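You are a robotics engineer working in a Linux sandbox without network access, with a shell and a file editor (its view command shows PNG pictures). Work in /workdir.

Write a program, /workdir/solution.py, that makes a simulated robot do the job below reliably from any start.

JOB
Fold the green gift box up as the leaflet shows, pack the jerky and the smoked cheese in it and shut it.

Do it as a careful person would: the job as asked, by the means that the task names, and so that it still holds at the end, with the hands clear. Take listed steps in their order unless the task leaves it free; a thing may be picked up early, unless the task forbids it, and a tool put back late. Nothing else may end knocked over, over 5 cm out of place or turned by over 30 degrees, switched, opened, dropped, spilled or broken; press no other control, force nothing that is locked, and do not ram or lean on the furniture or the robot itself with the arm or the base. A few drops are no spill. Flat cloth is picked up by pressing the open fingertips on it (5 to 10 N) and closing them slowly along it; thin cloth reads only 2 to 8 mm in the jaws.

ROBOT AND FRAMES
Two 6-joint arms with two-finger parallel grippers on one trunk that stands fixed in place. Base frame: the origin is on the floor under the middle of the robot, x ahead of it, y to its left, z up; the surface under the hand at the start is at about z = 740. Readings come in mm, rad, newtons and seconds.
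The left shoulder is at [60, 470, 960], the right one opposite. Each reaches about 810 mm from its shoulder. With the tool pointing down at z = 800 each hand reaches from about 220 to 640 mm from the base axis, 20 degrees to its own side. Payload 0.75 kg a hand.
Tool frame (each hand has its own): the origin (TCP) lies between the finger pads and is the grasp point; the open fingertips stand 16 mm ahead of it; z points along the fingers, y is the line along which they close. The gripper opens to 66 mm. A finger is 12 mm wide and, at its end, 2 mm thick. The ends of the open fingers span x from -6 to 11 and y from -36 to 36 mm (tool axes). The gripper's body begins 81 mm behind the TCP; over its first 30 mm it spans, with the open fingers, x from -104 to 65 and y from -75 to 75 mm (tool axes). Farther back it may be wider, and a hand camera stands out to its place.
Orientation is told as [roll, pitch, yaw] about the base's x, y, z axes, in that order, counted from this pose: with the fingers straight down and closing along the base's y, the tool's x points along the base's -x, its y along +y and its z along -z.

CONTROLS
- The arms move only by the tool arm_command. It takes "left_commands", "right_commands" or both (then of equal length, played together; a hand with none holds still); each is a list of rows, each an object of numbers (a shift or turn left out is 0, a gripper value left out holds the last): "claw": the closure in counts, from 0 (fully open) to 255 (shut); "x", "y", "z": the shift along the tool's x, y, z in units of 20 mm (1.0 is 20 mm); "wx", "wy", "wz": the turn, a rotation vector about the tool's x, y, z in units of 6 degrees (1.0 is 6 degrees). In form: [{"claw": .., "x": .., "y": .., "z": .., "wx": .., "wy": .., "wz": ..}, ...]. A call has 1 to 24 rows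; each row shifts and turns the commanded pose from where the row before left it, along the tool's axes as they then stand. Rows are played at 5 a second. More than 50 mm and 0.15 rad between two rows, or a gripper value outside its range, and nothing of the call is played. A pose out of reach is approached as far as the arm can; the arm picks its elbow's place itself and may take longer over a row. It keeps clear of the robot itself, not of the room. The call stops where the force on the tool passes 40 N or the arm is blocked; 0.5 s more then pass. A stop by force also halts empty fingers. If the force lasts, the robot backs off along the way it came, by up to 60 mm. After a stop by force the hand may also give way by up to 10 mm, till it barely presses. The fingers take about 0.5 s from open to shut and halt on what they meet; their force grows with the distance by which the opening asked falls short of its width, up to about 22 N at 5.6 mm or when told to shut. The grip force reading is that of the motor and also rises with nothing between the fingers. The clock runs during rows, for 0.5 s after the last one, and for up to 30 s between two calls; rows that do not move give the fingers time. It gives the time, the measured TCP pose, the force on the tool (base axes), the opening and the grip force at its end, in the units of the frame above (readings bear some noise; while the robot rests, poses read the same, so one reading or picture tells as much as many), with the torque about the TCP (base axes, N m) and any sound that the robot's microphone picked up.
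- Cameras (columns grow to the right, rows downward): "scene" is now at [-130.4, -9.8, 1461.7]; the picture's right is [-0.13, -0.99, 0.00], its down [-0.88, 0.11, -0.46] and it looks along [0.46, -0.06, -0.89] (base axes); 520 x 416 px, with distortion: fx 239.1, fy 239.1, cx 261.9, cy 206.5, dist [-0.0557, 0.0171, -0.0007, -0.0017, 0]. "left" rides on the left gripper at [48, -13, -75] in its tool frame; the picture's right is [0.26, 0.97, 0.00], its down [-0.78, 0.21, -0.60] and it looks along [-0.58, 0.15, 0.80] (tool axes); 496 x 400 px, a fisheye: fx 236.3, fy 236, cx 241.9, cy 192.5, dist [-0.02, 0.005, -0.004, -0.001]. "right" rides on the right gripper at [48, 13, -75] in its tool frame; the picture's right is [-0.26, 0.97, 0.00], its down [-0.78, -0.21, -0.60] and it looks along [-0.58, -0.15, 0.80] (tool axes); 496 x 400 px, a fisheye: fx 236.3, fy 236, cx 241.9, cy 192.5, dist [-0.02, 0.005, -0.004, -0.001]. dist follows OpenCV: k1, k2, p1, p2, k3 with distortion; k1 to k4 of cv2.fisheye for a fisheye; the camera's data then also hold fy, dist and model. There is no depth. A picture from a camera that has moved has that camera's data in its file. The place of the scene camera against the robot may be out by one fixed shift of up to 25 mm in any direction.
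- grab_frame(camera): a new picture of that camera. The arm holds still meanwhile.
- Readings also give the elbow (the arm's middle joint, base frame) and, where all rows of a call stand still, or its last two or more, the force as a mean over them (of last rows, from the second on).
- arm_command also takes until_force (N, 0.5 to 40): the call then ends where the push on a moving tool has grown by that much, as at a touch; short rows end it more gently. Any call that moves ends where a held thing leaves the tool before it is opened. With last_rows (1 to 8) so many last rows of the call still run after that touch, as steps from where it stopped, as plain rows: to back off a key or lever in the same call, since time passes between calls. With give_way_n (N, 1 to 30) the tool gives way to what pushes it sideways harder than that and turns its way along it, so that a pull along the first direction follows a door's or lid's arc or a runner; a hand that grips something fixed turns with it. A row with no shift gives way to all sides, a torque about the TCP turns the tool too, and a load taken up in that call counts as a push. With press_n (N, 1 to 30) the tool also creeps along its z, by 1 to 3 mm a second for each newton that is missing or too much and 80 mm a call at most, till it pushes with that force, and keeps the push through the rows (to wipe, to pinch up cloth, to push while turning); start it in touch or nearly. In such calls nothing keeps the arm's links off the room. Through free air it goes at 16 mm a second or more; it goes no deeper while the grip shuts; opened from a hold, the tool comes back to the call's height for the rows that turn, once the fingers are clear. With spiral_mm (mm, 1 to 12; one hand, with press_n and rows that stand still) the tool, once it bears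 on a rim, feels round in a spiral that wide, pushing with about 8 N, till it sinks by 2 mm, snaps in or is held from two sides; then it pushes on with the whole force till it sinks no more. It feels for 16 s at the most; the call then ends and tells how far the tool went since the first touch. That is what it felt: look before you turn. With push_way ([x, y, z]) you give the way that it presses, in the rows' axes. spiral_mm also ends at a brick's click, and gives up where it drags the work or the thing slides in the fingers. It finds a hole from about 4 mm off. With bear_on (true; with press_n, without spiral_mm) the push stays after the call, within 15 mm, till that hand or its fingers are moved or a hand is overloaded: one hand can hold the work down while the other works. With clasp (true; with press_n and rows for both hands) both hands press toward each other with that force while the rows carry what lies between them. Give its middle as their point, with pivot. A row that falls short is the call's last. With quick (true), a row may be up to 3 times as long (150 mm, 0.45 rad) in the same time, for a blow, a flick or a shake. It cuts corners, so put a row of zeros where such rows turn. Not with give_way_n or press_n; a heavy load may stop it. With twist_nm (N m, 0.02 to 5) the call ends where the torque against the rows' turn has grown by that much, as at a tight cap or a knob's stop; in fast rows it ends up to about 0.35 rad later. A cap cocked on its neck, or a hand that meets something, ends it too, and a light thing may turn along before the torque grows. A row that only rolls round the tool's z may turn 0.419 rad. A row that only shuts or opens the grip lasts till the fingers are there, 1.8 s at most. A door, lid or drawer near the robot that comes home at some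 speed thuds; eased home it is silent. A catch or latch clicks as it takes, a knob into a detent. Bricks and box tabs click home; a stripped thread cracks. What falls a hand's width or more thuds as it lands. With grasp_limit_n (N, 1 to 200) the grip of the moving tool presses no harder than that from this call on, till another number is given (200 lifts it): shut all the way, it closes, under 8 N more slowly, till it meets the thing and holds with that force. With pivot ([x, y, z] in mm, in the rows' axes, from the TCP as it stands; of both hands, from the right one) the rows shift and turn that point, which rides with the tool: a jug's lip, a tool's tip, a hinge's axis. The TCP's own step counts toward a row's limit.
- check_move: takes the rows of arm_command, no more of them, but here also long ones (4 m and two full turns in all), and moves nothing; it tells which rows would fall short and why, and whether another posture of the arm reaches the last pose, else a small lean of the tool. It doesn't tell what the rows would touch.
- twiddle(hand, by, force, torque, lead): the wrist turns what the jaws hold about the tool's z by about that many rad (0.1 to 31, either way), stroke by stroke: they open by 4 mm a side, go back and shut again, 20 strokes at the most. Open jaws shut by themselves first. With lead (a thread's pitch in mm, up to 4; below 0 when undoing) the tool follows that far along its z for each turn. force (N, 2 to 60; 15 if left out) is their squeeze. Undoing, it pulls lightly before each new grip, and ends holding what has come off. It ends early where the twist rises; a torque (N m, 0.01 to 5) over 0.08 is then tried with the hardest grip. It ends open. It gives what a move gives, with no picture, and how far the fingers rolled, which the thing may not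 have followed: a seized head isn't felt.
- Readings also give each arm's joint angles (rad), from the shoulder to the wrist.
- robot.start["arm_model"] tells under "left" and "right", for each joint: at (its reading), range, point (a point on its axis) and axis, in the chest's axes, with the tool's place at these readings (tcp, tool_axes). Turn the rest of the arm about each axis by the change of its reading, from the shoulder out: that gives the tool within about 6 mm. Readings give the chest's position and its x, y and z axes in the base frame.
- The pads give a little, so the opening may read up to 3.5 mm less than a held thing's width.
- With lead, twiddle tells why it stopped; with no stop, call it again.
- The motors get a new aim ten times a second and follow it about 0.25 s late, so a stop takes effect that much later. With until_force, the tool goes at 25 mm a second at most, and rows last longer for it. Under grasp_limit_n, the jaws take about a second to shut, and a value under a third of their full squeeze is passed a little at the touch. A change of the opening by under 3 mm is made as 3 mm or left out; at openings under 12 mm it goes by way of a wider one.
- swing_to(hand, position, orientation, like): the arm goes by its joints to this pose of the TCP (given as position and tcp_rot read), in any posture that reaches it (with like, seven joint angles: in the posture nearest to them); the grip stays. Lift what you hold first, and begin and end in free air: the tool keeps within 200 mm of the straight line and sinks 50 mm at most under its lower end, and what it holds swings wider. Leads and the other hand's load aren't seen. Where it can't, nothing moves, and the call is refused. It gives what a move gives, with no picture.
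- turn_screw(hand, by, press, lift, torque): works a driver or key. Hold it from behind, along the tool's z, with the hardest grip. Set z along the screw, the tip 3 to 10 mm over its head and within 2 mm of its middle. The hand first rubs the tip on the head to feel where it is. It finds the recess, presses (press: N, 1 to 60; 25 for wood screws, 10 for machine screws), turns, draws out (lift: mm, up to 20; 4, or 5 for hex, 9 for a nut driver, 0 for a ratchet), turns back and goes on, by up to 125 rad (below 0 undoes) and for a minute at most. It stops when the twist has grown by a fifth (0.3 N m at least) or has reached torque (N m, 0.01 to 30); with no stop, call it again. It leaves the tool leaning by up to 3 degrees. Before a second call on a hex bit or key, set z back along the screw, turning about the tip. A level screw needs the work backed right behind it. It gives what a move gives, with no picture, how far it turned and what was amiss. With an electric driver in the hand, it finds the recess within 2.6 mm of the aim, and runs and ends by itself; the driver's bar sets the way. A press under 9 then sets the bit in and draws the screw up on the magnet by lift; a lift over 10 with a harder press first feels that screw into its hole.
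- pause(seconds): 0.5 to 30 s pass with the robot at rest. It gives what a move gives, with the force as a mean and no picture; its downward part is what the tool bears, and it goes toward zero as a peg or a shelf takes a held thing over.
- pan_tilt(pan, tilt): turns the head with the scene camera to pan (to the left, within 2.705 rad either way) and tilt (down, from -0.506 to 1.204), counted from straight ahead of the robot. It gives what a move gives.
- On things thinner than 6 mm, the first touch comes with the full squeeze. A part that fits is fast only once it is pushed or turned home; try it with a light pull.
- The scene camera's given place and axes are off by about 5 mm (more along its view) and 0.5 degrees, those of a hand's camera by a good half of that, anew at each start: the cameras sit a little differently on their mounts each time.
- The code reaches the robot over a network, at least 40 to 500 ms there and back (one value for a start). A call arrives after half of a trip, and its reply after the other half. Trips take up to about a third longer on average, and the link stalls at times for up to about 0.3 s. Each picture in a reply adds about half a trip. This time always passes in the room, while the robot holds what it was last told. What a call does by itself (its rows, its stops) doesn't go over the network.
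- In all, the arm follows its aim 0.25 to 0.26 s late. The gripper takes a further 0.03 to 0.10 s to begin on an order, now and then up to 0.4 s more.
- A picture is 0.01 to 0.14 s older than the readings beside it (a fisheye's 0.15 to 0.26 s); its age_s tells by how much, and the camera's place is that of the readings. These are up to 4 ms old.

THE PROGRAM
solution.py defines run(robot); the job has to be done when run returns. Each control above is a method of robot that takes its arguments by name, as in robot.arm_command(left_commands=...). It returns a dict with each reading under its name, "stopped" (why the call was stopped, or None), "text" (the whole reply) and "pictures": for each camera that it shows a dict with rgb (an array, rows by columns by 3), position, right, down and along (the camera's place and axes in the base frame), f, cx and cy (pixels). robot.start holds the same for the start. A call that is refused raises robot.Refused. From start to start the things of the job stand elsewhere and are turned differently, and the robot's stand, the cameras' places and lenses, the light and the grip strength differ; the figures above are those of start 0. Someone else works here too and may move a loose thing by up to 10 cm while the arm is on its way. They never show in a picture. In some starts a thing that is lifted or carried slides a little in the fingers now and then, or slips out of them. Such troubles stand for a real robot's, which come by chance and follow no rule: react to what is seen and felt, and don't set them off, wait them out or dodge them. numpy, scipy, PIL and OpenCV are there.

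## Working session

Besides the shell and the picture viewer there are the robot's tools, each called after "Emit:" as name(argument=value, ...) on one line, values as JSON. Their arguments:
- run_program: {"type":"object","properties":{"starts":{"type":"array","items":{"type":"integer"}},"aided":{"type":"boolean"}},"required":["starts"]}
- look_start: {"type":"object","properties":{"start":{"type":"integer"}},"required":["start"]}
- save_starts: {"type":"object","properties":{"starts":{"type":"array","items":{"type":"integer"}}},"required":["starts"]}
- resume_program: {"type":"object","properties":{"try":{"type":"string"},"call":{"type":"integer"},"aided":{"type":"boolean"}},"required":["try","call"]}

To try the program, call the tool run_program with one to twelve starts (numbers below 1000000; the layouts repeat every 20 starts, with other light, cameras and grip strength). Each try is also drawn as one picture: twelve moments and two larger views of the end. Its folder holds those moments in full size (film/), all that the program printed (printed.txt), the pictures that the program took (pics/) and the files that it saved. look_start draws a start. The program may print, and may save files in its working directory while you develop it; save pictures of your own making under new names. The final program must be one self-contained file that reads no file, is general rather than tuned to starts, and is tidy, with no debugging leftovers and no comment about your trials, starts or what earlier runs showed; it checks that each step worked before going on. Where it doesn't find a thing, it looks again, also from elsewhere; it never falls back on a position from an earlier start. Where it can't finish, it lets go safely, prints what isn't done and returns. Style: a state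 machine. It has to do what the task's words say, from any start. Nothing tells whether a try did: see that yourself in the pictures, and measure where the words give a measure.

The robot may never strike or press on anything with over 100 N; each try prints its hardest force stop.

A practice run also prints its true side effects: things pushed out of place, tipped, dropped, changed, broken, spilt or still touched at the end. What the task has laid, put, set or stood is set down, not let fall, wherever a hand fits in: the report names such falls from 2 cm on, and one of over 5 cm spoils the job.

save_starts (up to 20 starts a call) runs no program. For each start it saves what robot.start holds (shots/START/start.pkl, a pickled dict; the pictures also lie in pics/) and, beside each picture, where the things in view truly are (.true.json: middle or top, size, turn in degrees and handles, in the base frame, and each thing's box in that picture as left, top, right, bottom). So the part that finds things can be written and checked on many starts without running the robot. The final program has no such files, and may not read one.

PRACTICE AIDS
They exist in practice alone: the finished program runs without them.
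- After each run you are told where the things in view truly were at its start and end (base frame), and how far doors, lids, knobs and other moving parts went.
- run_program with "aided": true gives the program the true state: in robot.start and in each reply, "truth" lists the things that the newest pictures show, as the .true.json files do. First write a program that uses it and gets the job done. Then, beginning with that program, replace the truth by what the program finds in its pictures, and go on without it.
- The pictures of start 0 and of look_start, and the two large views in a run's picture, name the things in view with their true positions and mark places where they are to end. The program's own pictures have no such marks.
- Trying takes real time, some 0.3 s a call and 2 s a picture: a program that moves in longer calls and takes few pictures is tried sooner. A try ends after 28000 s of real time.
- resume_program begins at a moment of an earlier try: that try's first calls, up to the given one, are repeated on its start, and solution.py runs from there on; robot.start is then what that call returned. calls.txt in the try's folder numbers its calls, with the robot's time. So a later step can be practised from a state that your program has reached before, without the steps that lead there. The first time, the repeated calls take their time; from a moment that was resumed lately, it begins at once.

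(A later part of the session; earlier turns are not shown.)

```bash
cd /workdir; cat dev/lib3.py dev/clear.py dev/dry.py dev/cam.py dev/mont.py dev/cal0.py; cat dev/resume.txt
```

```text
from lib2 import *
def dirv(a): return np.cos(rad(a))*V+np.sin(rad(a))*Z
def claw(g): return 255*(1-np.clip(g,0,66)/66)
class B3(B2):
    def lid(s,B,Ld,along): return 81.7*V+1.5*Z+53*dirv(B)+(along-134.7)*dirv(B+Ld)
    def wall(s,u,z,g,f=0,pt=6,tilt=0):
        p,O,F,c=s.C(u,-78.3-g/2,z,0,g,-f*Z,pt); Q=rot(U,tilt); h=np.array([0,-83.1,0])
        return (h+Q@(p-h),Q@O,F,c)
    def back(s,u=10):
        L,R=s.L,s.R; W=s.wall
        O=lambda el: frame(-dirv(el),-np.cross(U,dirv(el)))
        s.go(L,[(s.here(L)[0]+[0,20,40],s.here(L)[1]),([-40,80,140],s.here(L)[1])],wait=0)
        s.travel(L,[0,375,125],O(25),0,wait=0)
        s.go(R,[W(64,20,24,0,-8),W(u,18,24)]); s.go(R,[W(u,18,0)],wait=3,grasp_limit_n=200); s.show('clamp',R)
        s.go(R,[W(u,18,0,5,tilt=15)],astep=.06,wait=2); s.show('tilt',R); s.look('left')
        s.go(L,[([0,345,100],O(25)),([0,285,85],O(25))]); s.show('mouth',L)
        s.go(R,[W(u,18,0,5),W(u,16,0,14)],astep=.06); s.show('untilt',R)
        def P(B,Ld,el,along=285):
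            return (s.lid(B,Ld,along)+(33-1.5)*np.cross(U,dirv(el)),O(el))
        for K in ([(12,6,35),(25,14,50),(40,18,62)],[(58,18,70),(72,18,76)],[(86,18,80)]):
            s.go(L,[P(*k) for k in K],step=25); s.show('raise',L,R)
        s.call('pause',seconds=2); s.look('left')
        s.go(L,[P(65,10,68),P(45,4,55),P(36,0,42)],step=25); s.show('lower',L)
        p,Q=s.here(L); s.go(L,[(p+70*dirv(45),Q)]); s.show('off',L)
    def wing(s,su,top=130,r=35):
        L=s.L; B,Ld=s.ang('B'),s.ang('Lid'); e=dirv(B+Ld); n=np.cross(U,e); w=su*U
        H=s.lid(B,Ld,245)+81.6*w; d=lambda a: np.cos(rad(a))*w+np.sin(rad(a))*n
        P=lambda a,out=0: (H+r*d(a)+out*e,frame(-e,np.cross(-e,d(a))))
        s.travel(L,*P(0,100),claw(40)); s.go(L,[P(0)]); s.show('wing',L)
        s.go(L,[(*P(0),None,255)],wait=3,grasp_limit_n=200); s.show('pinch',L)
        s.go(L,[P(a) for a in np.linspace(0,top,int(top/8)+2)[1:]],astep=.142,wait=3); s.show('turn',L,s.R)
        s.go(L,[P(a) for a in np.linspace(top,72,8)[1:]],astep=.142,wait=0)
        s.go(L,[(*P(72),None,claw(24)),P(72),P(72,55)]); s.show('open',L)
    def squeeze(s,su,a0=70,top=155,r=32,hold=3):
        psi=27 if su>0 else 7; L=s.L; B,Ld=s.ang('B'),s.ang('Lid'); e=dirv(B+Ld); n=np.cross(U,e); w=su*U
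        H=s.lid(B,Ld,235)+81.6*w
        def P(a,g=None,out=0):
            h=rad(180-a)/2; c=np.sin(h)*w+np.cos(h)*n; i=np.sin(h)*n-np.cos(h)*w
            z=np.sin(rad(psi))*i-np.cos(rad(psi))*e; O=frame(z,c)
            if O[:,0]@i*su<0: O=frame(z,-c)
            if g is None: g=2*r*np.sin(h)+3*np.cos(h)
            return (H+(r*np.cos(h)-1.5*np.sin(h)-out)*i-5*su*O[:,0],O,None,claw(g))
        p,O=s.here(L); s.go(L,[(p+45*e,O)],wait=0)
        s.travel(L,P(a0,66,20)[0]+105*e,P(a0)[1],0); s.look('left'); s.go(L,[P(a0,66,25)],wait=0)
        s.go(L,[P(a0,66)],step=12); s.show('around',L)
        for A in ((a0+10,a0+20,100),(108,116,124),np.linspace(132,top,4)):
            s.go(L,[P(a) for a in A]); s.show('squeeze',L,s.R)
        s.call('pause',seconds=hold); s.look('left'); s.show('held',L)
        s.go(L,[P(a) for a in (135,115,95)]+[P(88,66),P(88,66,25)]); s.show('off',L)
        p,O=s.here(L); s.go(L,[(p+110*e,O)],wait=0)
    def wing(s,su,top=156,gam=33,hold=4):
        L=s.L; B,Ld=s.ang('B'),s.ang('Lid'); e=dirv(B+Ld); n=np.cross(U,e); w=su*U
        d=lambda a: np.cos(rad(a))*w+np.sin(rad(a))*n
        def P(a,g=0,out=0):
            b=np.cos(rad(g))*e+np.sin(rad(g))*d(a); k=g/gam
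            return (s.lid(B,Ld,245+3*k)+81.6*w+(35-2*k)*d(a)+out*b,frame(-b,np.cross(-e,d(a))))
        s.travel(L,*P(0,0,100),claw(40)); s.go(L,[P(0)]); s.show('wing',L)
        s.go(L,[(*P(0),None,255)],wait=3,grasp_limit_n=200); s.show('pinch',L)
        s.go(L,[P(a) for a in np.linspace(0,88,12)[1:]+0]+[P(80),P(72)],astep=.142,wait=0); s.show('turn',L)
        s.go(L,[(*P(72),None,claw(14)),P(72),P(72,gam),(*P(72,gam),None,255)],astep=.142,wait=3); s.show('regrip',L)
        s.go(L,[P(a,gam) for a in np.linspace(72,top-16,10)[1:]],astep=.142,wait=1); s.show('turn',L)
        s.go(L,[P(a,gam) for a in (top-8,top)],astep=.142,wait=1); s.call('pause',seconds=hold); s.look('left'); s.show('turn',L,s.R)
        s.go(L,[P(a,gam) for a in np.linspace(top,90,9)[1:]],astep=.142,wait=0)
        s.go(L,[(*P(90,gam),None,claw(24)),P(90,gam),P(90,gam,50)]); s.show('open',L)
        s.go(L,[(P(90,gam,50)[0]+50*e,P(90,gam)[1])],wait=0)
    def flap(s,top=122,low=18,hold=3):
        L=s.L; B,Ld,f0=s.ang('B'),s.ang('Lid'),s.ang('Fl')
        def P(B,f,out=0):
            b=dirv(B+Ld+f); return (s.lid(B,Ld,287.7)+(14+out)*b,frame(-b,-np.cross(U,b)))
        s.travel(L,*P(B,-5,70),claw(50)); s.go(L,[P(B,-5)]); s.show('flap',L)
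        s.go(L,[(*P(B,-5),None,255)],wait=3,grasp_limit_n=200); s.show('pinch',L)
        s.go(L,[P(np.interp(f,[0,80],[B,low]),f) for f in np.linspace(-5,top,17)[1:]],astep=.142); s.call('pause',seconds=hold); s.show('turn',L,s.R)
        s.go(L,[P(np.interp(f,[68,top],[B,low]),f) for f in np.linspace(top,68,7)[1:]],astep=.142,wait=0)
        s.go(L,[(*P(B,68),None,claw(24)),P(B,68),P(B,68,50)]); s.show('open',L)
    def pack(s,name,u):
        R=s.R; t=s.T[name]; c=s.B(np.array(t['centre'])); yaw=(t['yaw']+90)%180-90; w=t['size'][1]
        O=s.Rb.T@rot(Z,yaw)@frame(-Z,V); c[2]=7
        s.travel(R,c+100*Z,O,0); s.go(R,[(c+30*Z,O),(c,O)]); s.show('food',R)
        s.go(R,[(c,O,None,255)],wait=7,grasp_limit_n=6); s.show('grip',R)
        s.go(R,[(c+90*Z,O)]); s.show('lifted',R); s.look('right')
        Q=frame(-Z,-U); p=np.array([u,0,10.5])
        s.travel(R,p+87*Z,Q); s.go(R,[(p+20*Z,Q)],wait=0); s.go(R,[(p,Q,-2*Z)],step=6); s.show('set',R); print(s.T[name])
        s.go(R,[(p,Q,None,claw(w+9))],wait=3); s.go(R,[(p+90*Z,Q)]); s.show('out',R); print(s.T[name])
    def close(s):
        L,R=s.L,s.R; W=s.wall
        def K(v,z,el,f=0*Z): O=frame(-dirv(el),-np.cross(U,dirv(el))); return (v*V+z*Z+33*O[:,1],O,f,0)
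        def T(th,along,el,f=0*Z):
            p=s.lid(90,90-th,134.7+along)-2.5*np.cross(U,dirv(180-th)); return K(p[1],p[2],el,f)
        s.travel(R,*W(0,80,30)[:2],claw(30)); s.go(R,[W(0,18,30)]); s.go(R,[W(0,18,0)],wait=3,grasp_limit_n=200); s.go(R,[W(0,16,0,10)]); s.show('clamp',R); s.rebox()
        s.travel(L,*K(300,150,30)[:2],0); s.go(L,[K(270,92,25),K(215,85,25)]); s.show('under',L)
        s.go(L,[K(165,100,30),K(125,118,38),T(90,68,45),T(84,65,46,-V)],step=15); s.show('upright',L,R); s.mark('upright')
        Cr=lambda v,z,ln,g,f=0: s.C(0,v,z,ln,g,f*V,4)
        s.go(R,[W(0,18,0),Cr(-83.5,22,0,18),Cr(-83.5,38,0,18,2),Cr(-83.5,39,15,20,2),Cr(-83.5,40,32,24,3)],wait=0); s.show('lean',L,R)
        N=lambda th,f: f*np.cross(U,dirv(180-th))
        s.go(L,[T(th,a,el,N(th,3)) for th,a,el in((74,62,48),(64,59,50),(56,57,52))],step=8); s.show('fold',L,R); s.look('left')
        s.go(L,[T(th,a,el,N(th,3)) for th,a,el in((48,55,54),(44,54,55))],step=5); s.show('wings',L,R); s.look('right'); s.mark('wings')
        s.go(R,[Cr(-90,50,40,24),Cr(-125,75,58,0)],wait=0)
        s.go(L,[T(th,a,el,N(th,3)) for th,a,el in((36,53,55),(28,52,55),(22,52,55))],step=5); s.show('low',L,R); s.look('right'); s.mark('low')
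    def tuck(s,r=25):
        L,R=s.L,s.R
        def K(v,z,el,f=0*Z): O=frame(-dirv(el),-np.cross(U,dirv(el))); return (v*V+z*Z+33*O[:,1],O,f,0)
        def T(th,along,el,f=0*Z):
            p=s.lid(90,90-th,134.7+along)-2.5*np.cross(U,dirv(180-th)); return K(p[1],p[2],el,f)
        def P(th,f,out=0,F=0):
            b=dirv(180-th+f); n=np.cross(U,b); p=s.lid(90,90-th,287.7)+r*b-(2.5+out)*n
            return s.C(0,p[1],p[2],58,0,F*n,4)
        s.go(R,[P(22,60,22),P(22,66)],step=10); s.show('at flap',L,R)
        s.both([T(22,52,55,-3*Z-2*V),T(22,52,55,-3*Z-4*V)],[P(22,85,0,3),P(22,102,0,5),P(22,116,0,7)],step=5,wait=2); s.show('tucked',L,R); s.look('right')
        s.both([T(th,52,55,-4*Z-4*V) for th in(19,16,13)],[P(th,94+th,0,7) for th in(19,16,13)],step=10,wait=2); s.show('in',L,R); s.look('right'); s.mark('in')
        s.both([T(13,52,55,-5*Z)]*3,[P(13,100,5),P(13,100,35)],step=12); s.show('let go',L,R)
        s.go(L,[T(th,52,55,-f*Z) for th,f in((8,7),(3,10),(0,12))],wait=3); s.show('shut',L)
        s.go(R,[s.C(0,-110,100,40,0)]); s.press(R,[0,-62,57],lean(-90,30,V),10); s.show('press',L,R)
        s.go(R,[([0,-62,56],lean(-90,30,V),-20*Z)],wait=3); s.show('press',L,R); s.mark('pressed')
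        s.lift(L,40); s.show('off',L); s.lift(R,50); s.call('pause',seconds=3); s.show('off',R); s.look('right')
import numpy as np
def hand_pts(op):
    P=[(x,y,z) for x in np.linspace(-104,65,8) for y in np.linspace(-75,75,7) for z in (-97,-127,-160) if not(x<-60 and abs(y)>51)]
    for s in(1,-1):
        for z,t,x0,x1 in((0,2,-5,6),(-20,11,-7,12),(-45,23,-10,25),(-71,35,-15,45),(-97,35,-15,50)):
            P+=[(x,s*(op/2+y),z) for x in(x0,x1) for y in(0,t)]
    return np.array(P,float)
def dist(Q,p,R,op):
    q=(Q-p)@R
    def box(lo,hi): return np.linalg.norm(np.maximum(np.maximum(np.array(lo)-q,q-np.array(hi)),0),axis=1).min()
    return min(box([-60,-75,-170],[65,75,-97]),box([-104,-51,-170],[65,51,-97]),box([-15,-op/2-35,-97],[48,op/2+35,-60]),box([-9,-op/2-20,-60],[25,op/2+20,-25]),box([-6,-op/2-6,-25],[10,op/2+6,0]))
def clear(A,B):
    PA=hand_pts(A[2])@A[1].T+A[0]; PB=hand_pts(B[2])@B[1].T+B[0]
    return min(dist(PA,*B),dist(PB,*A)),PA,PB
import sys,importlib.util; sys.path.insert(0,'/workdir/dev')
import lib2,lib1
from lib2 import *
os.makedirs('/tmp/dry',exist_ok=True); os.chdir('/tmp/dry')
class Fake:
    Refused=RuntimeError
    def __init__(s):
        s.start={'clock':1}
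        if len(sys.argv)>1:
            s.start=pickle.load(open('/workdir/runs/004_start0/log.pkl','rb'))[0][3]; s.start['truth']=[{'name':'green gift box','centre':[338,16,741],'yaw':1}]
def call(s,f,**kw):
    s.n+=1
    for k,rows in kw.items():
        if k.endswith('commands') and f=='arm_command':
            for r in rows:
                if r and (np.linalg.norm([r['x'],r['y'],r['z']])>2.5 or np.linalg.norm([r['wx'],r['wy'],r['wz']])*rad(6)>0.15): print('ROW TOO LONG',s.n,k,r)
    for a in s.arms.values(): a.q=a.qd.copy(); a.open=66*(1-a.claw/255)
    return dict(stopped=None,pictures={'left':0,'right':0,'scene':0})
Bot.call=call; Bot.rebox=lambda s:None; Bot.mark=lambda s,t:print('MARK',t,s.n); Bot.show=lambda s,t,*a,**k:(print(s.n,t,*[(x.name[0],np.degrees(x.qd).round().astype(int)) for x in a[:1]]) if os.environ.get('Q') else None); B2.flog=lambda s,a:None
sp=importlib.util.spec_from_file_location('sol','/workdir/solution.py'); m=importlib.util.module_from_spec(sp); sp.loader.exec_module(m); m.run(Fake())
import numpy as np, cv2
def project(pic, P):
    P=np.asarray(P,float); sh=P.shape[:-1]
    d=P.reshape(-1,3)-np.array(pic['position'])
    x,y,z=d@np.array(pic['right']),d@np.array(pic['down']),d@np.array(pic['along'])
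    k=pic['dist']
    if pic['model']=='fisheye':
        r=np.hypot(x,y)+1e-9; t=np.arctan2(r,z); t2=t*t
        s=t*(1+t2*(k[0]+t2*(k[1]+t2*(k[2]+t2*k[3]))))/r
        a,b=x*s,y*s
        a=np.where(t<1.4,a,1e3)
    else:
        zz=np.maximum(z,1e-3); a,b=x/zz,y/zz; r2=a*a+b*b
        s=1+r2*(k[0]+r2*(k[1]+r2*k[4]))
        a,b=a*s+2*k[2]*a*b+k[3]*(r2+2*a*a), b*s+k[2]*(r2+2*b*b)+2*k[3]*a*b
    return np.stack([pic['f']*a+pic['cx'],pic['fy']*b+pic['cy']],-1).reshape(sh+(2,))
def top(pic,x0=50,x1=850,y0=-700,y1=700,res=3,z=741):
    X,Y=np.meshgrid(np.arange(x1,x0,-res),np.arange(y1,y0,-res),indexing='ij')
    uv=project(pic,np.stack([X,Y,np.full(X.shape,z)],-1)).astype(np.float32)
    return cv2.remap(pic['rgb'],uv[...,0],uv[...,1],cv2.INTER_LINEAR)
import sys,glob,cv2,numpy as np,os
run=sys.argv[1] if len(sys.argv)>1 and sys.argv[1]!='-' else sorted(glob.glob('runs/*'))[-1]
if not os.path.isdir(run): run=glob.glob(f'runs/{run}_*')[0]
sel=sys.argv[2] if len(sys.argv)>2 else ':'
cols=int(sys.argv[3]) if len(sys.argv)>3 else 3
sc=float(sys.argv[4]) if len(sys.argv)>4 else 1
F=[f for f in sorted(glob.glob(run+'/pics/*.png')) if not os.path.basename(f).startswith('000')]
F=eval('F['+sel+']') if ':' in sel else [F[int(i)] for i in sel.split(',')]
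ims=[]
for f in F:
    im=cv2.imread(f)
    if 'scene' in f:
        import json; sys.path.insert(0,'/workdir/dev'); from cam import project
        j=json.load(open(f[:-3]+'json')); u,v=project(j,[350,50,790.]); u=int(np.clip(u-124,0,520-248)); v=int(np.clip(v-110,0,216))
        im=cv2.resize(im[v:v+200,u:u+248],(496,400),interpolation=cv2.INTER_CUBIC)
    else: im=im[::-1,::-1]
    im=(255*(im/255.)**0.75).astype(np.uint8)
    im=cv2.resize(im,None,fx=sc,fy=sc,interpolation=cv2.INTER_CUBIC if sc>=1 else cv2.INTER_AREA)
    cv2.putText(im,os.path.basename(f)[:-4],(5,20),0,.6,(0,0,255),2); ims.append(im)
while len(ims)%cols: ims.append(ims[0]*0)
cv2.imwrite('v.png',np.vstack([np.hstack(ims[i:i+cols]) for i in range(0,len(ims),cols)]))
import sys,glob; sys.path.insert(0,'/workdir/dev')
from lib0 import *
np.set_printoptions(precision=3,suppress=True,linewidth=200)
out=pickle.load(open('fit004.pkl','rb'))
log=pickle.load(open('runs/004_start0/log.pkl','rb'))
l5=pickle.load(open('runs/005_start0/log.pkl','rb'))
K={h:Kin(log[0][3]['arm_model'][h]) for h in('left','right')}
pics=[r['pictures'][h] for k,h,c,r in log[1:] if k=='pic' and h!='scene']
def sk(a): return np.array([[0,-a[2],a[1]],[a[2],0,-a[0]],[-a[1],a[0],0]])
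cal={}
for hand in K:
    A=[];b=[]
    S=np.r_[[.04]*6,[3]*3,[.006]*3,[3]*3]
    for (h,r,x,C,n,m),pic in zip(out,pics):
        if h!=hand: continue
        q=np.array(r[h+'_joint angles'])[IDX];p,R,J,P=K[h].fk(q,True)
        T=np.eye(6);T[:3,3:]=-sk(np.array(pic['position'])-p)
        a=np.hstack([T@J,np.kron(np.eye(2),R),T[:,:3]]); L=np.linalg.cholesky(np.linalg.inv(C+np.diag([.7**2]*3+[.002**2]*3))).T
        A.append(L@a);b.append(L@x)
    r=[r for k,C,r in l5 if k=='press'][5]
    q=np.array(r[hand+'_joint angles'])[IDX];p,R,J,P=K[hand].fk(q,True)
    A.append(np.r_[J[2],np.zeros(6),0,0,1][None]/0.4);b.append([(758.9-p[2])/0.4])
    A=np.vstack(A)*S;b=np.hstack(b)
    th=np.linalg.solve(A.T@A+np.eye(A.shape[1]),A.T@b)
    print(hand,th*S,np.sqrt(np.mean((A@th-b)**2)),(A@th-b)[-1]); cal[hand]=th*S
pickle.dump(cal,open('dev/cal0.pkl','wb'))
047_start0 275
```

Emit:
resume_program(try="047_start0", call=275, aided=true)

```text
start 0: the program ran to its end; ended at 675 s after 26 calls; force stops 0; side effects: none; picture: runs/048_start0/film.png
truly, at the start (base frame, mm): green gift box middle [338.0, 16.0, 741.0], turned 1.0 degrees; jerky middle [381.0, -315.0, 750.0], turned 174.0 degrees; green gift box inside top [338.0, 17.0, 743.0], turned 1.0 degrees; smoked cheese middle [466.0, -228.0, 751.0], turned 161.0 degrees; green gift box left side middle [224.0, 14.0, 741.0], turned to -0.0 degrees (shut 90.0, open 0.0); green gift box back wall middle [336.0, 124.0, 741.0], turned to -0.0 degrees (shut 90.0, open 0.0); green gift box left back ear middle [223.0, 122.0, 741.0], turned to 0.0 degrees (shut 90.0, open 0.0); green gift box front wall middle [339.0, -93.0, 741.0], turned to -0.0 degrees (shut 90.0, open 0.0); green gift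 box left front ear middle [226.0, -93.0, 741.0], turned to -0.0 degrees (shut 90.0, open 0.0); condenser middle [408.0, -513.0, 748.0], turned -90.0 degrees; green gift box wall top middle [340.0, -122.0, 741.0], turned to -0.0 degrees (shut 90.0, open 0.0); breaker points middle [333.0, -513.0, 748.0], turned -90.0 degrees; green gift box right side middle [451.0, 17.0, 741.0], turned to -0.0 degrees (shut 90.0, open 0.0); green gift box inner wall middle [340.0, -152.0, 741.0], turned to -0.0 degrees (shut 90.0, open 0.0); green gift box right back ear middle [449.0, 125.0, 741.0], turned to 0.0 degrees (shut 90.0, open 0.0); green gift box right front ear middle [452.0, -90.0, 741.0], turned to -0.0 degrees (shut 90.0, open 0.0)
truly, at the end (base frame, mm): green gift box inside top [348.0, -22.0, 743.0], turned 0.0 degrees; green gift box wall top middle [348.0, -103.0, 795.0], turned to 84.1 degrees (shut 90.0, open 0.0); green gift box lid middle [348.0, -19.0, 791.0], turned to 92.5 degrees (shut 90.0, open 0.0); green gift box back wall middle [349.0, 57.0, 768.0], turned to 90.0 degrees (shut 90.0, open 0.0); green gift box inner wall middle [348.0, -99.0, 769.0], turned to 95.0 degrees (shut 90.0, open 0.0); green gift box front wall middle [348.0, -106.0, 768.0], turned to 89.5 degrees (shut 90.0, open 0.0); green gift box lid flap middle [348.0, -95.0, 766.0], turned to 87.7 degrees (shut 90.0, open 0.0); green gift box left back ear middle [291.0, 54.0, 768.0], turned to 89.6 degrees (shut 90.0, open 0.0); green gift box left lid wing middle [266.0, -21.0, 771.0], turned to 88.1 degrees (shut 90.0, open 0.0); green gift box left side middle [262.0, -24.0, 768.0], turned to 89.5 degrees (shut 90.0, open 0.0); green gift box right side middle [435.0, -24.0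, 768.0], turned to 89.5 degrees (shut 90.0, open 0.0); gift box leaflet middle [598.0, 36.0, 873.0], turned -91.0 degrees; breaker points middle [333.0, -513.0, 748.0], turned -90.0 degrees; condenser middle [408.0, -513.0, 748.0], turned -90.0 degrees
truly, parts that move: green gift box left side turns from 90 (shut) to 0 (open) degrees: -0 at the start, -0 to 89.5 on the way, 89.5 at the end; green gift box back wall turns from 90 (shut) to 0 (open) degrees: -0 at the start, -0 to 90.5 on the way, 90 at the end; green gift box left back ear turns from 90 (shut) to 0 (open) degrees: 0 at the start, 0 to 90.1 on the way, 89.6 at the end; green gift box front wall turns from 90 (shut) to 0 (open) degrees: -0 at the start, -0 to 90 on the way, 89.5 at the end; green gift box left front ear turns from 90 (shut) to 0 (open) degrees: -0 at the start, -0 to 89.6 on the way, 89.6 at the end; green gift box wall top turns from 90 (shut) to 0 (open) degrees: -0 at the start, -0 to 87.8 on the way, 84.1 at the end; green gift box right side turns from 90 (shut) to 0 (open) degrees: -0 at the start, -0 to 89.5 on the way, 89.5 at the end; green gift box inner wall turns from 90 (shut) to 0 (open) degrees: -0 at the start, -0 to 95 on the way, 95 at the end
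[]
276 let go   l tip[-6.5 54.1 47.5] e[-6.5 -4.3 -1.4] F[-3  3  6] o66 r tip[   1.3 -110.5   75.6] e[ 1.3 -0.5  0.6] F[ 5  4 -7] o0 box[ 2 -2  1] y0 t0 T=84 I=95 B=90 Lid=79 Fl=97
[]
277 hold     r tip[ -0.4 -61.1  69.1] e[-0.4 -1.1 -0.9] F[1 1 5] o0 box[ 2 -2  1] y0 t0 T=84 I=95 B=90 Lid=86 Fl=94
280 Loff     r tip[ -0.4 -61.3  68.6] e[-0.4 -1.3 -1.4] F[1 1 3] o0 box[ 2 -2  1] y0 t0 T=84 I=95 B=90 Lid=86 Fl=93
281 press    r tip[ -1.6 -64.6  63.1] e[-1.6 -2.6 -2.9] F[1 2 4] o0 box[ 2 -2  1] y0 t0 T=84 I=95 B=90 Lid=88 Fl=92
283 ease     r tip[  1.1 -62.8  80.8] e[ 1.1 -0.8  0.8] F[-1  1 -5] o0 box[ 2 -2  1] y0 t0 T=84 I=95 B=90 Lid=88 Fl=92
284 press    r tip[ -2.1 -66.5  55.8] e[-2.1 -4.5 -5.2] F[-1  0  5] o0 box[ 2 -2  1] y0 t0 T=84 I=95 B=90 Lid=90 Fl=90
286 ease     r tip[  1.9 -62.8  76.1] e[ 1.9 -0.8  1.1] F[ 1  1 -5] o0 box[ 2 -2  1] y0 t0 T=84 I=95 B=90 Lid=90 Fl=90
287 press    r tip[ -0.8 -65.4  54.1] e[-0.8 -3.4 -3.9] F[1 1 5] o0 box[ 2 -2  1] y0 t0 T=84 I=95 B=90 Lid=91 Fl=90
289 ease     r tip[  2.1 -63.1  72.7] e[ 2.1 -1.1  0.7] F[ 1  1 -5] o0 box[ 2 -2  1] y0 t0 T=84 I=95 B=90 Lid=91 Fl=89
290 press    r tip[ -0.4 -65.8  51.9] e[-0.4 -3.8 -3.1] F[1 1 5] o0 box[ 2 -2  1] y0 t0 T=84 I=95 B=90 Lid=92 Fl=89
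292 ease     r tip[  3.  -63.4  69.1] e[ 3.  -1.4  0.1] F[ 0 -1 -6] o0 box[ 2 -3  1] y0 t0 T=84 I=95 B=90 Lid=92 Fl=88
293 press    r tip[ -0.1 -65.1  50.3] e[-0.1 -3.1 -1.7] F[1 0 6] o0 box[ 2 -3  1] y0 t0 T=84 I=95 B=90 Lid=92 Fl=88
295 ease     r tip[  2.1 -63.1  67.4] e[ 2.1 -1.1  1.4] F[ 1  1 -5] o0 box[ 1 -3  1] y0 t0 T=84 I=95 B=90 Lid=92 Fl=88
299 rest     box[ 1 -3  1] y0 t0 T=84 I=95 B=90 Lid=92 Fl=88
92.5
301 rest     box[ 1 -3  1] y0 t0 T=84 I=95 B=90 Lid=92 Fl=88
92.5
```

```bash
cd /workdir
python3 - <<'E'
import cv2,numpy as np,glob
ims=[]
for s in (1,2,5,6,9,12):
    f=glob.glob(f'shots/{s}/pics/*scene.png')[0]; im=cv2.imread(f); cv2.putText(im,str(s),(5,20),0,.7,(0,0,255),2); ims.append(im)
cv2.imwrite('v.png',np.vstack([np.hstack(ims[:3]),np.hstack(ims[3:])]))
E
ls shots/1/pics; cat shots/1/pics/*scene.json; python3 -c "
import json,glob
for t in json.load(open(glob.glob('/workdir/shots/1/pics/*scene.true.json')[0]))[:40]:
    print(t if t['name'] in('jerky','smoked cheese','green gift box','gift box leaflet','green gift box lid') else t['name'])
"; cat dev/an4.py | head -40
```

```text
000_left.json
000_left.png
000_left.true.json
000_right.json
000_right.png
000_right.true.json
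000_scene.json
000_scene.png
000_scene.true.json
{"position": [-132.7, -23.1, 1462.1], "right": [-0.2971, -0.9548, 0.0], "down": [-0.8426, 0.2622, -0.4704], "along": [0.4492, -0.1398, -0.8824], "f": 226.1, "cx": 261.9, "cy": 206.5, "fy": 226.1, "dist": [-0.0557, 0.0171, -0.0007, -0.0017, 0], "model": "radial", "age_s": 0.051}import sys; sys.path.insert(0,'/workdir/dev')
from lib0 import *
from cam import *
from scipy.ndimage import map_coordinates, gaussian_filter
np.set_printoptions(precision=1,suppress=True,linewidth=200)
HALF=[(0,-191.5),(30,-191.5),(30,-194),(62,-194),(62,-191.5),(81.5,-191.5),(84,-137),None,(90,-137),(128,-137),(138,-119),(138,-78),(139.7,-78),(139.7,78),(138,78),(138,119),(128,137),(90,137),None,(90,142),(103,151),(115,168),(126.5,190),(126.5,265),(84,280),None,(76.5,289),(65,331),(0,331)]
def samples():
    P=[];N=[]
    for sg in (1,-1):
        for a,b in zip(HALF[:-1],HALF[1:]):
            if a is None or b is None: continue
            a=np.array(a,float);b=np.array(b,float);L=np.linalg.norm(b-a)
            if L<8: continue
            n=np.array([(b-a)[1],-(b-a)[0]])/L
            for t in np.arange(3,L-2,4): P.append((a+(b-a)*t/L)*[sg,1]);N.append(n*[sg,1])
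    return np.array(P),np.array(N)
P2,N2=samples()
def moved(pic,x):
    q=dict(pic);Q=Rot.from_rotvec(x[3:]).as_matrix()
    q['position']=np.array(pic['position'])+x[:3]
    for k in('right','down','along'): q[k]=Q@np.array(pic[k])
    return q
def fit(pic,c,yaw):
    Rb=Rot.from_euler('z',yaw).as_matrix()
    rgb=gaussian_filter(pic['rgb'].astype(float),(0.7,0.7,0)); 
    g=(rgb[...,1]-rgb[...,0]); lum=rgb.max(-1)
    x=np.zeros(6); N=np.c_[N2,0*N2[:,0]]@Rb.T
    for it,rad in enumerate([30,25,20,14,10,7,5,4,3,3]):
        q=moved(pic,x)
        P=np.c_[P2,0*P2[:,0]]@Rb.T+[c[0],c[1],740]
        P[:,2]+=np.where(((q['position']-P)*N).sum(1)>0,0,2.9)
        uv=project(q,P); t=project(q,P+np.cross([0,0,1],N))-uv; n=np.c_[t[:,1],-t[:,0]]; n/=np.linalg.norm(n,axis=1)[:,None]+1e-9
        n*=np.sign(((project(q,P+N)-uv)*n).sum(1))[:,None]
        s=np.arange(-rad-3,rad+3.1,0.5); S=uv[:,None]+n[:,None]*s[None,:,None]
        G=map_coordinates(g,[S[...,1],S[...,0]],order=1,cval=0); Lm=map_coordinates(lum,[S[...,1],S[...,0]],order=1,cval=0)
        D=(G[:,4:-8]-G[:,8:-4])*((G[:,:-12]>12)&(G[:,12:]<-12)&(Lm[:,12:]>80))
        D*=np.exp(-0.5*(s[6:-6]/rad)**2)[None]**0.3
        j=D.argmax(1);ok=D.max(1)>10
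        w=np.maximum(D-0.6*D.max(1)[:,None],0)*(np.abs(np.arange(D.shape[1])[None]-j[:,None])<5); d=(w*s[6:-6]).sum(1)/(w.sum(1)+1e-9)
        J=np.stack([((project(moved(pic,x+e),P)-uv)*n).sum(1)/e.sum() for e in np.diag([.1]*3+[1e-3]*3)],1)Traceback (most recent call last):
  File "<string>", line 3, in <module>
    for t in json.load(open(glob.glob('/workdir/shots/1/pics/*scene.true.json')[0]))[:40]:
             ~~~~~~~~~~~~~~~~~~~~~~~~~~~~~~~~~~~~~~~~~~~~~~~~~~~~~~~~~~~~~~~~~~~~~~~^^^^^
KeyError: slice(None, 40, None)
```

View /workdir/v.png

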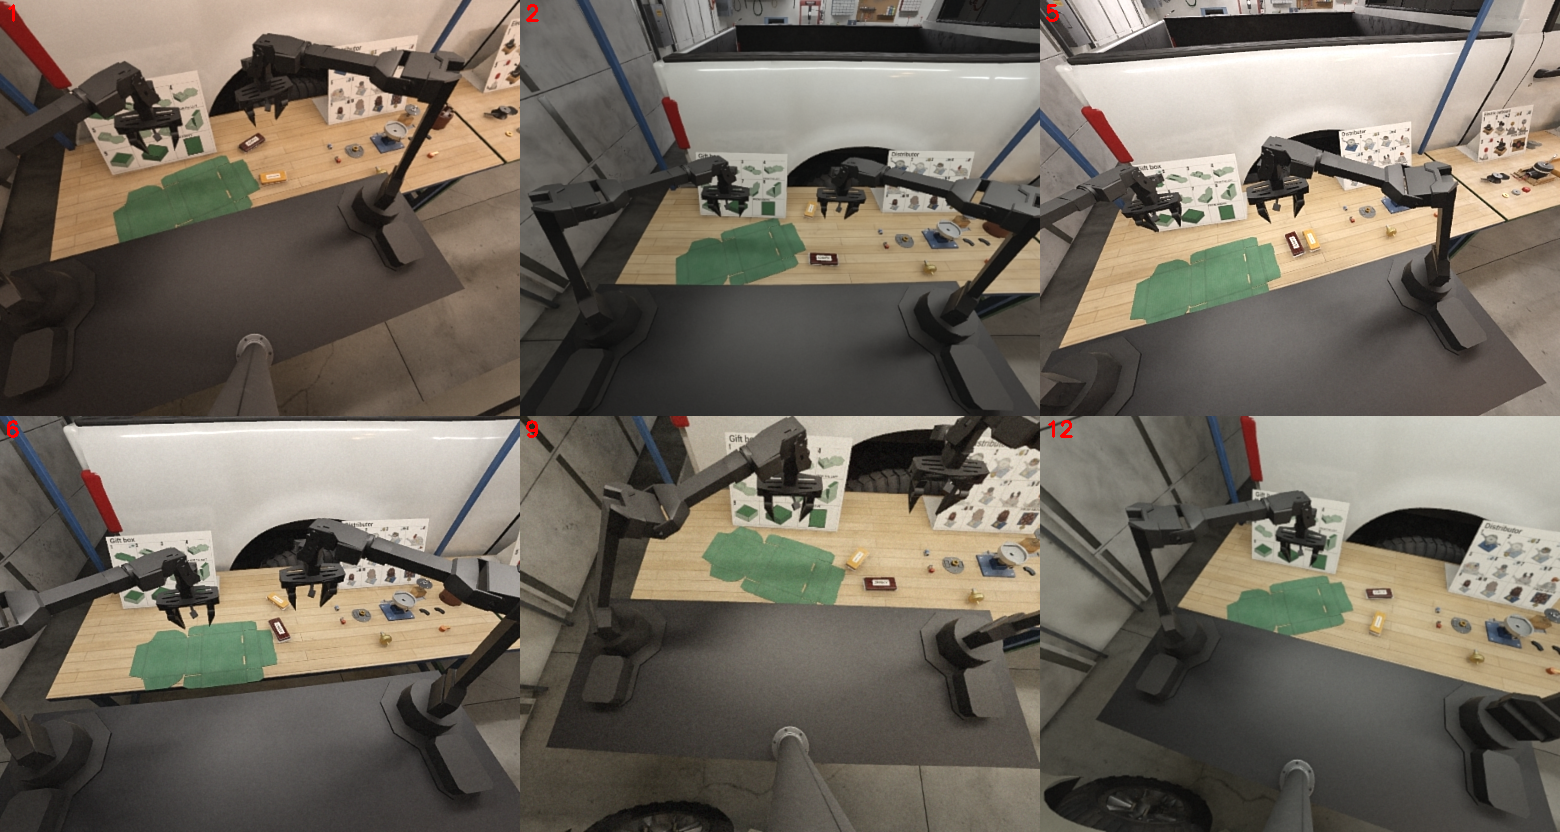

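```bash
cd /workdir; for r in 031 032 037 043 044 045 046 047 048; do echo $r $(ls runs/${r}_start0/pics/*.png | xargs -n1 basename | tr '\n' ' '); done; python3 - <<'E'
import cv2,numpy as np,glob
F=[sorted(glob.glob('runs/004_start0/pics/*left.png'))[2]]+[f for r in('045','046','047') for f in sorted(glob.glob(f'runs/{r}_start0/pics/*.png')) if 'scene' not in f and '/000' not in f]
print(F)
F=F[:1]+F[1::2][:5]
ims=[cv2.imread(f) for f in F]
cv2.imwrite('v.png',np.vstack([np.hstack(ims[:3]),np.hstack(ims[3:6])]))
E
python3 -c "
import json,glob
d=json.load(open(glob.glob('/workdir/shots/1/pics/*scene.true.json')[0])); print(d.keys())
for t in d['things']:
    if t['name'] in('jerky','smoked cheese','green gift box','gift box leaflet','green gift box lid'): print(t)
"
```

```text
031 000_left.png 000_right.png 000_scene.png
032 176_left.png
037 178_left.png 223_right.png
043 211_right.png
044 223_left.png
045 225_left.png 232_left.png 240_left.png 252_left.png 261_left.png 274_left.png 281_left.png
046 254_left.png 267_left.png 271_left.png
047 273_left.png 286_scene.png 291_right.png 302_right.png 308_scene.png 318_left.png 320_right.png 323_right.png 327_right.png 329_right.png 342_right.png
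048 331_right.png 336_left.png 357_right.png 359_right.png
['runs/004_start0/pics/007_left.png', 'runs/045_start0/pics/225_left.png', 'runs/045_start0/pics/232_left.png', 'runs/045_start0/pics/240_left.png', 'runs/045_start0/pics/252_left.png', 'runs/045_start0/pics/261_left.png', 'runs/045_start0/pics/274_left.png', 'runs/045_start0/pics/281_left.png', 'runs/046_start0/pics/254_left.png', 'runs/046_start0/pics/267_left.png', 'runs/046_start0/pics/271_left.png', 'runs/047_start0/pics/273_left.png', 'runs/047_start0/pics/291_right.png', 'runs/047_start0/pics/302_right.png', 'runs/047_start0/pics/318_left.png', 'runs/047_start0/pics/320_right.png', 'runs/047_start0/pics/323_right.png', 'runs/047_start0/pics/327_right.png', 'runs/047_start0/pics/329_right.png', 'runs/047_start0/pics/342_right.png']
dict_keys(['time_s', 'things'])
{'name': 'green gift box', 'centre': [339.0, 35.0, 741.0], 'size': [173.0, 163.0, 3.0], 'yaw': 9.0, 'tilt': 0, 'foot_top_z': [740.0, 743.0], 'box': [178, 167, 234, 219]}
{'name': 'jerky', 'centre': [518.0, -200.0, 750.0], 'size': [112.0, 50.0, 20.0], 'yaw': -66.0, 'tilt': 0, 'foot_top_z': [740.0, 760.0], 'box': [237, 133, 266, 154]}
{'name': 'smoked cheese', 'centre': [321.0, -227.0, 751.0], 'size': [100.0, 44.0, 22.0], 'yaw': 83.0, 'tilt': 0, 'foot_top_z': [740.0, 762.0], 'box': [258, 171, 288, 185]}
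{'name': 'green gift box lid', 'centre': [305.0, 244.0, 741.0], 'moves': 'turns', 'axis': [0.99, 0.16, 0.0], 'pivot': [317.0, 168.0, 741.0], 'now': 0.0, 'shut_open': [90.0, 0.0], 'box': [124, 189, 177, 239]}
```

View /workdir/v.png

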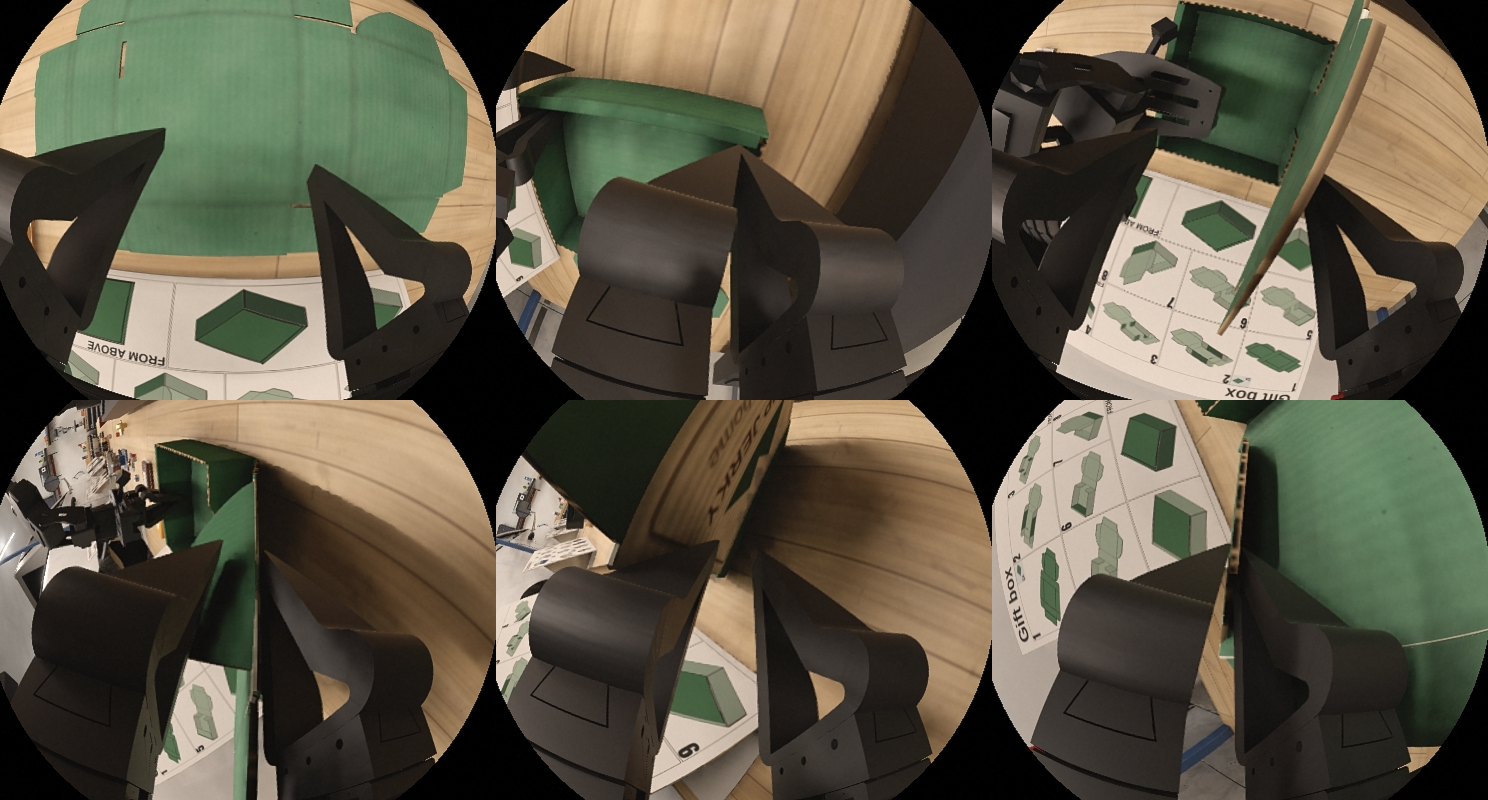

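```bash
cd /workdir; for r in 031 032 037 043 044 045 046 047; do echo "=== $r"; sed -n '3,60p' runs/${r}_start0/solution.py | cut -c1-260; done
```

```text
=== 031
def run(robot):
    b=B2(robot,pickle.load(open('/workdir/dev/cal0.pkl','rb'))); L,R=b.L,b.R
    b.home(L); b.home(R); Y=170
    b.drag([335,Y],0); b.rebox(); b.mark('dragged')
    H=np.array([0,-141.3,0]); b.travel(R,[0,-400,130],lean(-90,15,V),255)
    b.travel(L,H+[0,-26,90],frame(-Z,V),0)
    b.stroke(L,H,-V,50.2,-1,0,30,P=18,d=8); b.rebox(); b.stroke(L,H,-V,50.2,-1,7,42,P=18,d=8); b.lift(L,80); b.rebox(); b.mark('strip')
    Hd=lean(-105,40,V)
    for su in (1,-1):
        o=su*U; H=o*86.5+50*V; sg=1
        b.travel(L,H+25*o+90*Z,frame(-Z,sg*o),0)
        b.travel(R,[0,-65,70],Hd); b.press(R,[0,-65,3],Hd,20); b.show('hold',R); b.rebox()
        b.stroke(L,H,o,53.2,sg,0,24,P=18); b.stroke(L,H,o,53.2,sg,11,36,P=18); b.mark('strokes')
        b.sweep(L,H,o,53.2,sg,25); b.lift(R,60); b.rebox(); b.mark('side')
        b.travel(R,[0,-165,70],Hd); b.carry(L,[su*87,30,28],frame(-Z,su*U),[383 if su>0 else 345,Y],0); b.rebox(); b.mark('carried')
=== 032
def run(robot):
    b=B2(robot,pickle.load(open('/workdir/dev/cal0.pkl','rb'))); L,R=b.L,b.R
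    for su in (1,-1):
        Hd=lean(-85,29,rot(Z,-su*42)@U); b.travel(R,[-su*65,-178,50],Hd); b.press(R,[-su*65,-178,3],Hd,18); b.show('hold',R)
        for sv in (-1,1): b.rebox(); b.ear(L,su,sv)
        b.lift(R,50); b.mark('ears')
    b.travel(L,[0,60,170],frame([0,-.2,-1],U),0); b.look('left'); b.mark('seen')
=== 037
def run(robot):
    b=B2(robot,pickle.load(open('/workdir/dev/cal0.pkl','rb'))); L,R=b.L,b.R; b.watch='Ls Rs LFe RFe F T I'.split(); b.rebox()
    b.travel(R,[0,-300,90],lean(-90,44,V))
    Hd=lean(90,33,V); Hf=lean(90,42,U); b.travel(L,[12,22,90],Hd,255); b.press(L,[12,22,3],Hd,14)
    p,O=b.here(L); b.go(L,[(p,O,-14*Z-5*V),(p-55*V,O,-14*Z-6*V),(p-55*V,O,-24*Z)],step=12); b.setbox(b.c-55*V,0); b.rebox(); b.show('slid',L); b.mark('slid')
    b.ramp(R,0); b.rebox()
    b.lift(L,62); b.travel(L,[0,-70,62],Hf); b.go(L,[([0,-94,22],Hf)]); b.press(L,[0,-96,3],Hf,22); b.show('holdF',L); b.rebox(); b.mark('holdF')
    b.plough(R,0); b.rebox()
    b.lift(L,15); b.go(L,[([0,-60,62],Hf)],wait=0); b.travel(L,[12,22,65],Hd); b.press(L,[12,22,3],Hd,22); b.show('hold',L); b.rebox(); b.mark('ploughed')
    b.curl(R,0)
    def W(z,g,f=0,v=-78.3): C=b.C(0,v-g/2,z,0,g,-f*Z,6); return C
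    b.go(R,[W(20,0)],wait=4,grasp_limit_n=200); b.show('squeeze',R); b.mark('squeezed')
    b.go(R,[W(20,0,15)],wait=4); b.show('push',R)
    b.go(R,[W(20,0),W(20,40)],wait=2); b.show('open',R); b.lift(R,70); b.look('right'); b.mark('rolled')
=== 043
def run(robot):
    b=B2(robot,pickle.load(open('/workdir/dev/cal0.pkl','rb'))); L,R=b.L,b.R; b.watch='Ls Rs LFe RFe F T I'.split(); b.rebox()
    b.hook(R,0); b.rebox(); b.mark('hooked')
    b.curl(R,0); b.mark('curled')
    def W(z,g,f=0,v=-78.3): C=b.C(0,v-g/2,z,0,g,-f*Z,6); return C
    b.go(R,[W(16,0,4)],wait=4,grasp_limit_n=200); b.show('squeeze',R); b.mark('squeezed')
    b.go(R,[W(14,0,15)],wait=4); b.show('push',R)
    b.go(R,[W(10,0,25)],wait=6); b.show('push',R)
    b.go(R,[W(14,0),W(14,40)],wait=2); b.show('open',R); b.look('right'); b.mark('rolled')
=== 044
def run(robot):
    b=B2(robot,pickle.load(open('/workdir/dev/cal0.pkl','rb'))); L,R=b.L,b.R; b.watch='Ls Rs LFe RFe F T I'.split(); b.rebox()
    b.curl(R,64); b.mark('curled')
    def W(z,g,f=0,pt=9,v=-78.3): C=b.C(64,v-g/2,z,0,g,-f*Z,pt); return C
    b.go(R,[W(20,0,3)],wait=3,grasp_limit_n=200); b.show('squeeze',R)
    b.lift(L,20); b.go(L,[(b.here(L)[0]+[-40,60,70],b.here(L)[1])],wait=0)
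    b.setbox(b.c+[0,-70,0],0); b.go(R,[W(20,0,2)],step=15); b.show('carried',R); b.rebox()
    b.go(R,[W(20,14,1,9),W(22,14,1,-8)],wait=1); b.go(R,[W(22,0,0,-8)],wait=4,grasp_limit_n=8); b.show('clamp',R); b.rebox()
    O=lean(180,2,-U); b.travel(L,[-80,20,100],O); b.go(L,[([-78,-75,80],O),([-72,-75.5,70],O)]); b.show('above',L,R); b.mark('above')
    b.go(L,[([-72,-75.5,60],O)],step=4); b.show('touch',L,R); L.frozen=True
    for f,z in((8,59),(14,58),(20,57),(25,56),(30,56)):
        b.go(L,[([-72,-75.5,z],O,-f*Z)],wait=3); b.show('press',L,R)
    b.mark('pressed')
    b.go(R,[W(22,24,0,-8)],wait=3); b.show('loose',L,R)
    b.lift(L,30); b.show('off',L,R); b.look('left'); b.mark('open')
=== 045
def run(robot):
    b=B3(robot,pickle.load(open('/workdir/dev/cal0.pkl','rb'))); L,R=b.L,b.R; b.watch='B Lid Lw Rw Fl'.split(); b.rebox()
    b.back(); b.rebox(); b.mark('back')
    if not isinstance(getattr(robot,'start').get('text'),str):
        b.ang=lambda k:{'B':45,'Lid':2}[k]
    b.wing(-1); b.rebox(); b.mark('turned'); b.squeeze(-1); b.rebox(); b.mark('wing')
    b.wing(1); b.rebox(); b.mark('turned'); b.squeeze(1); b.rebox(); b.mark('wing')
=== 046
def run(robot):
    b=B3(robot,pickle.load(open('/workdir/dev/cal0.pkl','rb'))); L,R=b.L,b.R; b.watch='B Lid Lw Rw Fl'.split(); b.rebox()
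    b.wing(-1); b.rebox(); b.mark('wing')
    b.wing(1); b.rebox(); b.look('left'); b.mark('wing')
=== 047
def run(robot):
    b=B3(robot,pickle.load(open('/workdir/dev/cal0.pkl','rb'))); L,R=b.L,b.R; b.watch='B Lid Lw Rw Fl'.split(); b.rebox()
    b.flap(); b.rebox(); b.travel(L,[0,300,220],frame(-dirv(60),-np.cross(U,dirv(60))))
    b.go(R,[b.wall(10,18,0)]); b.setbox(b.c-50*V,0); b.go(R,[b.wall(10,18,0)],step=15)
    b.go(R,[b.wall(10,18,24),b.wall(10,18,24),b.wall(10,100,24)]); b.look('scene'); b.rebox(); b.mark('flap')
    b.pack('smoked cheese',32); b.pack('jerky',-30); b.look('scene'); b.rebox(); b.mark('packed')
    b.close(); b.tuck()
```

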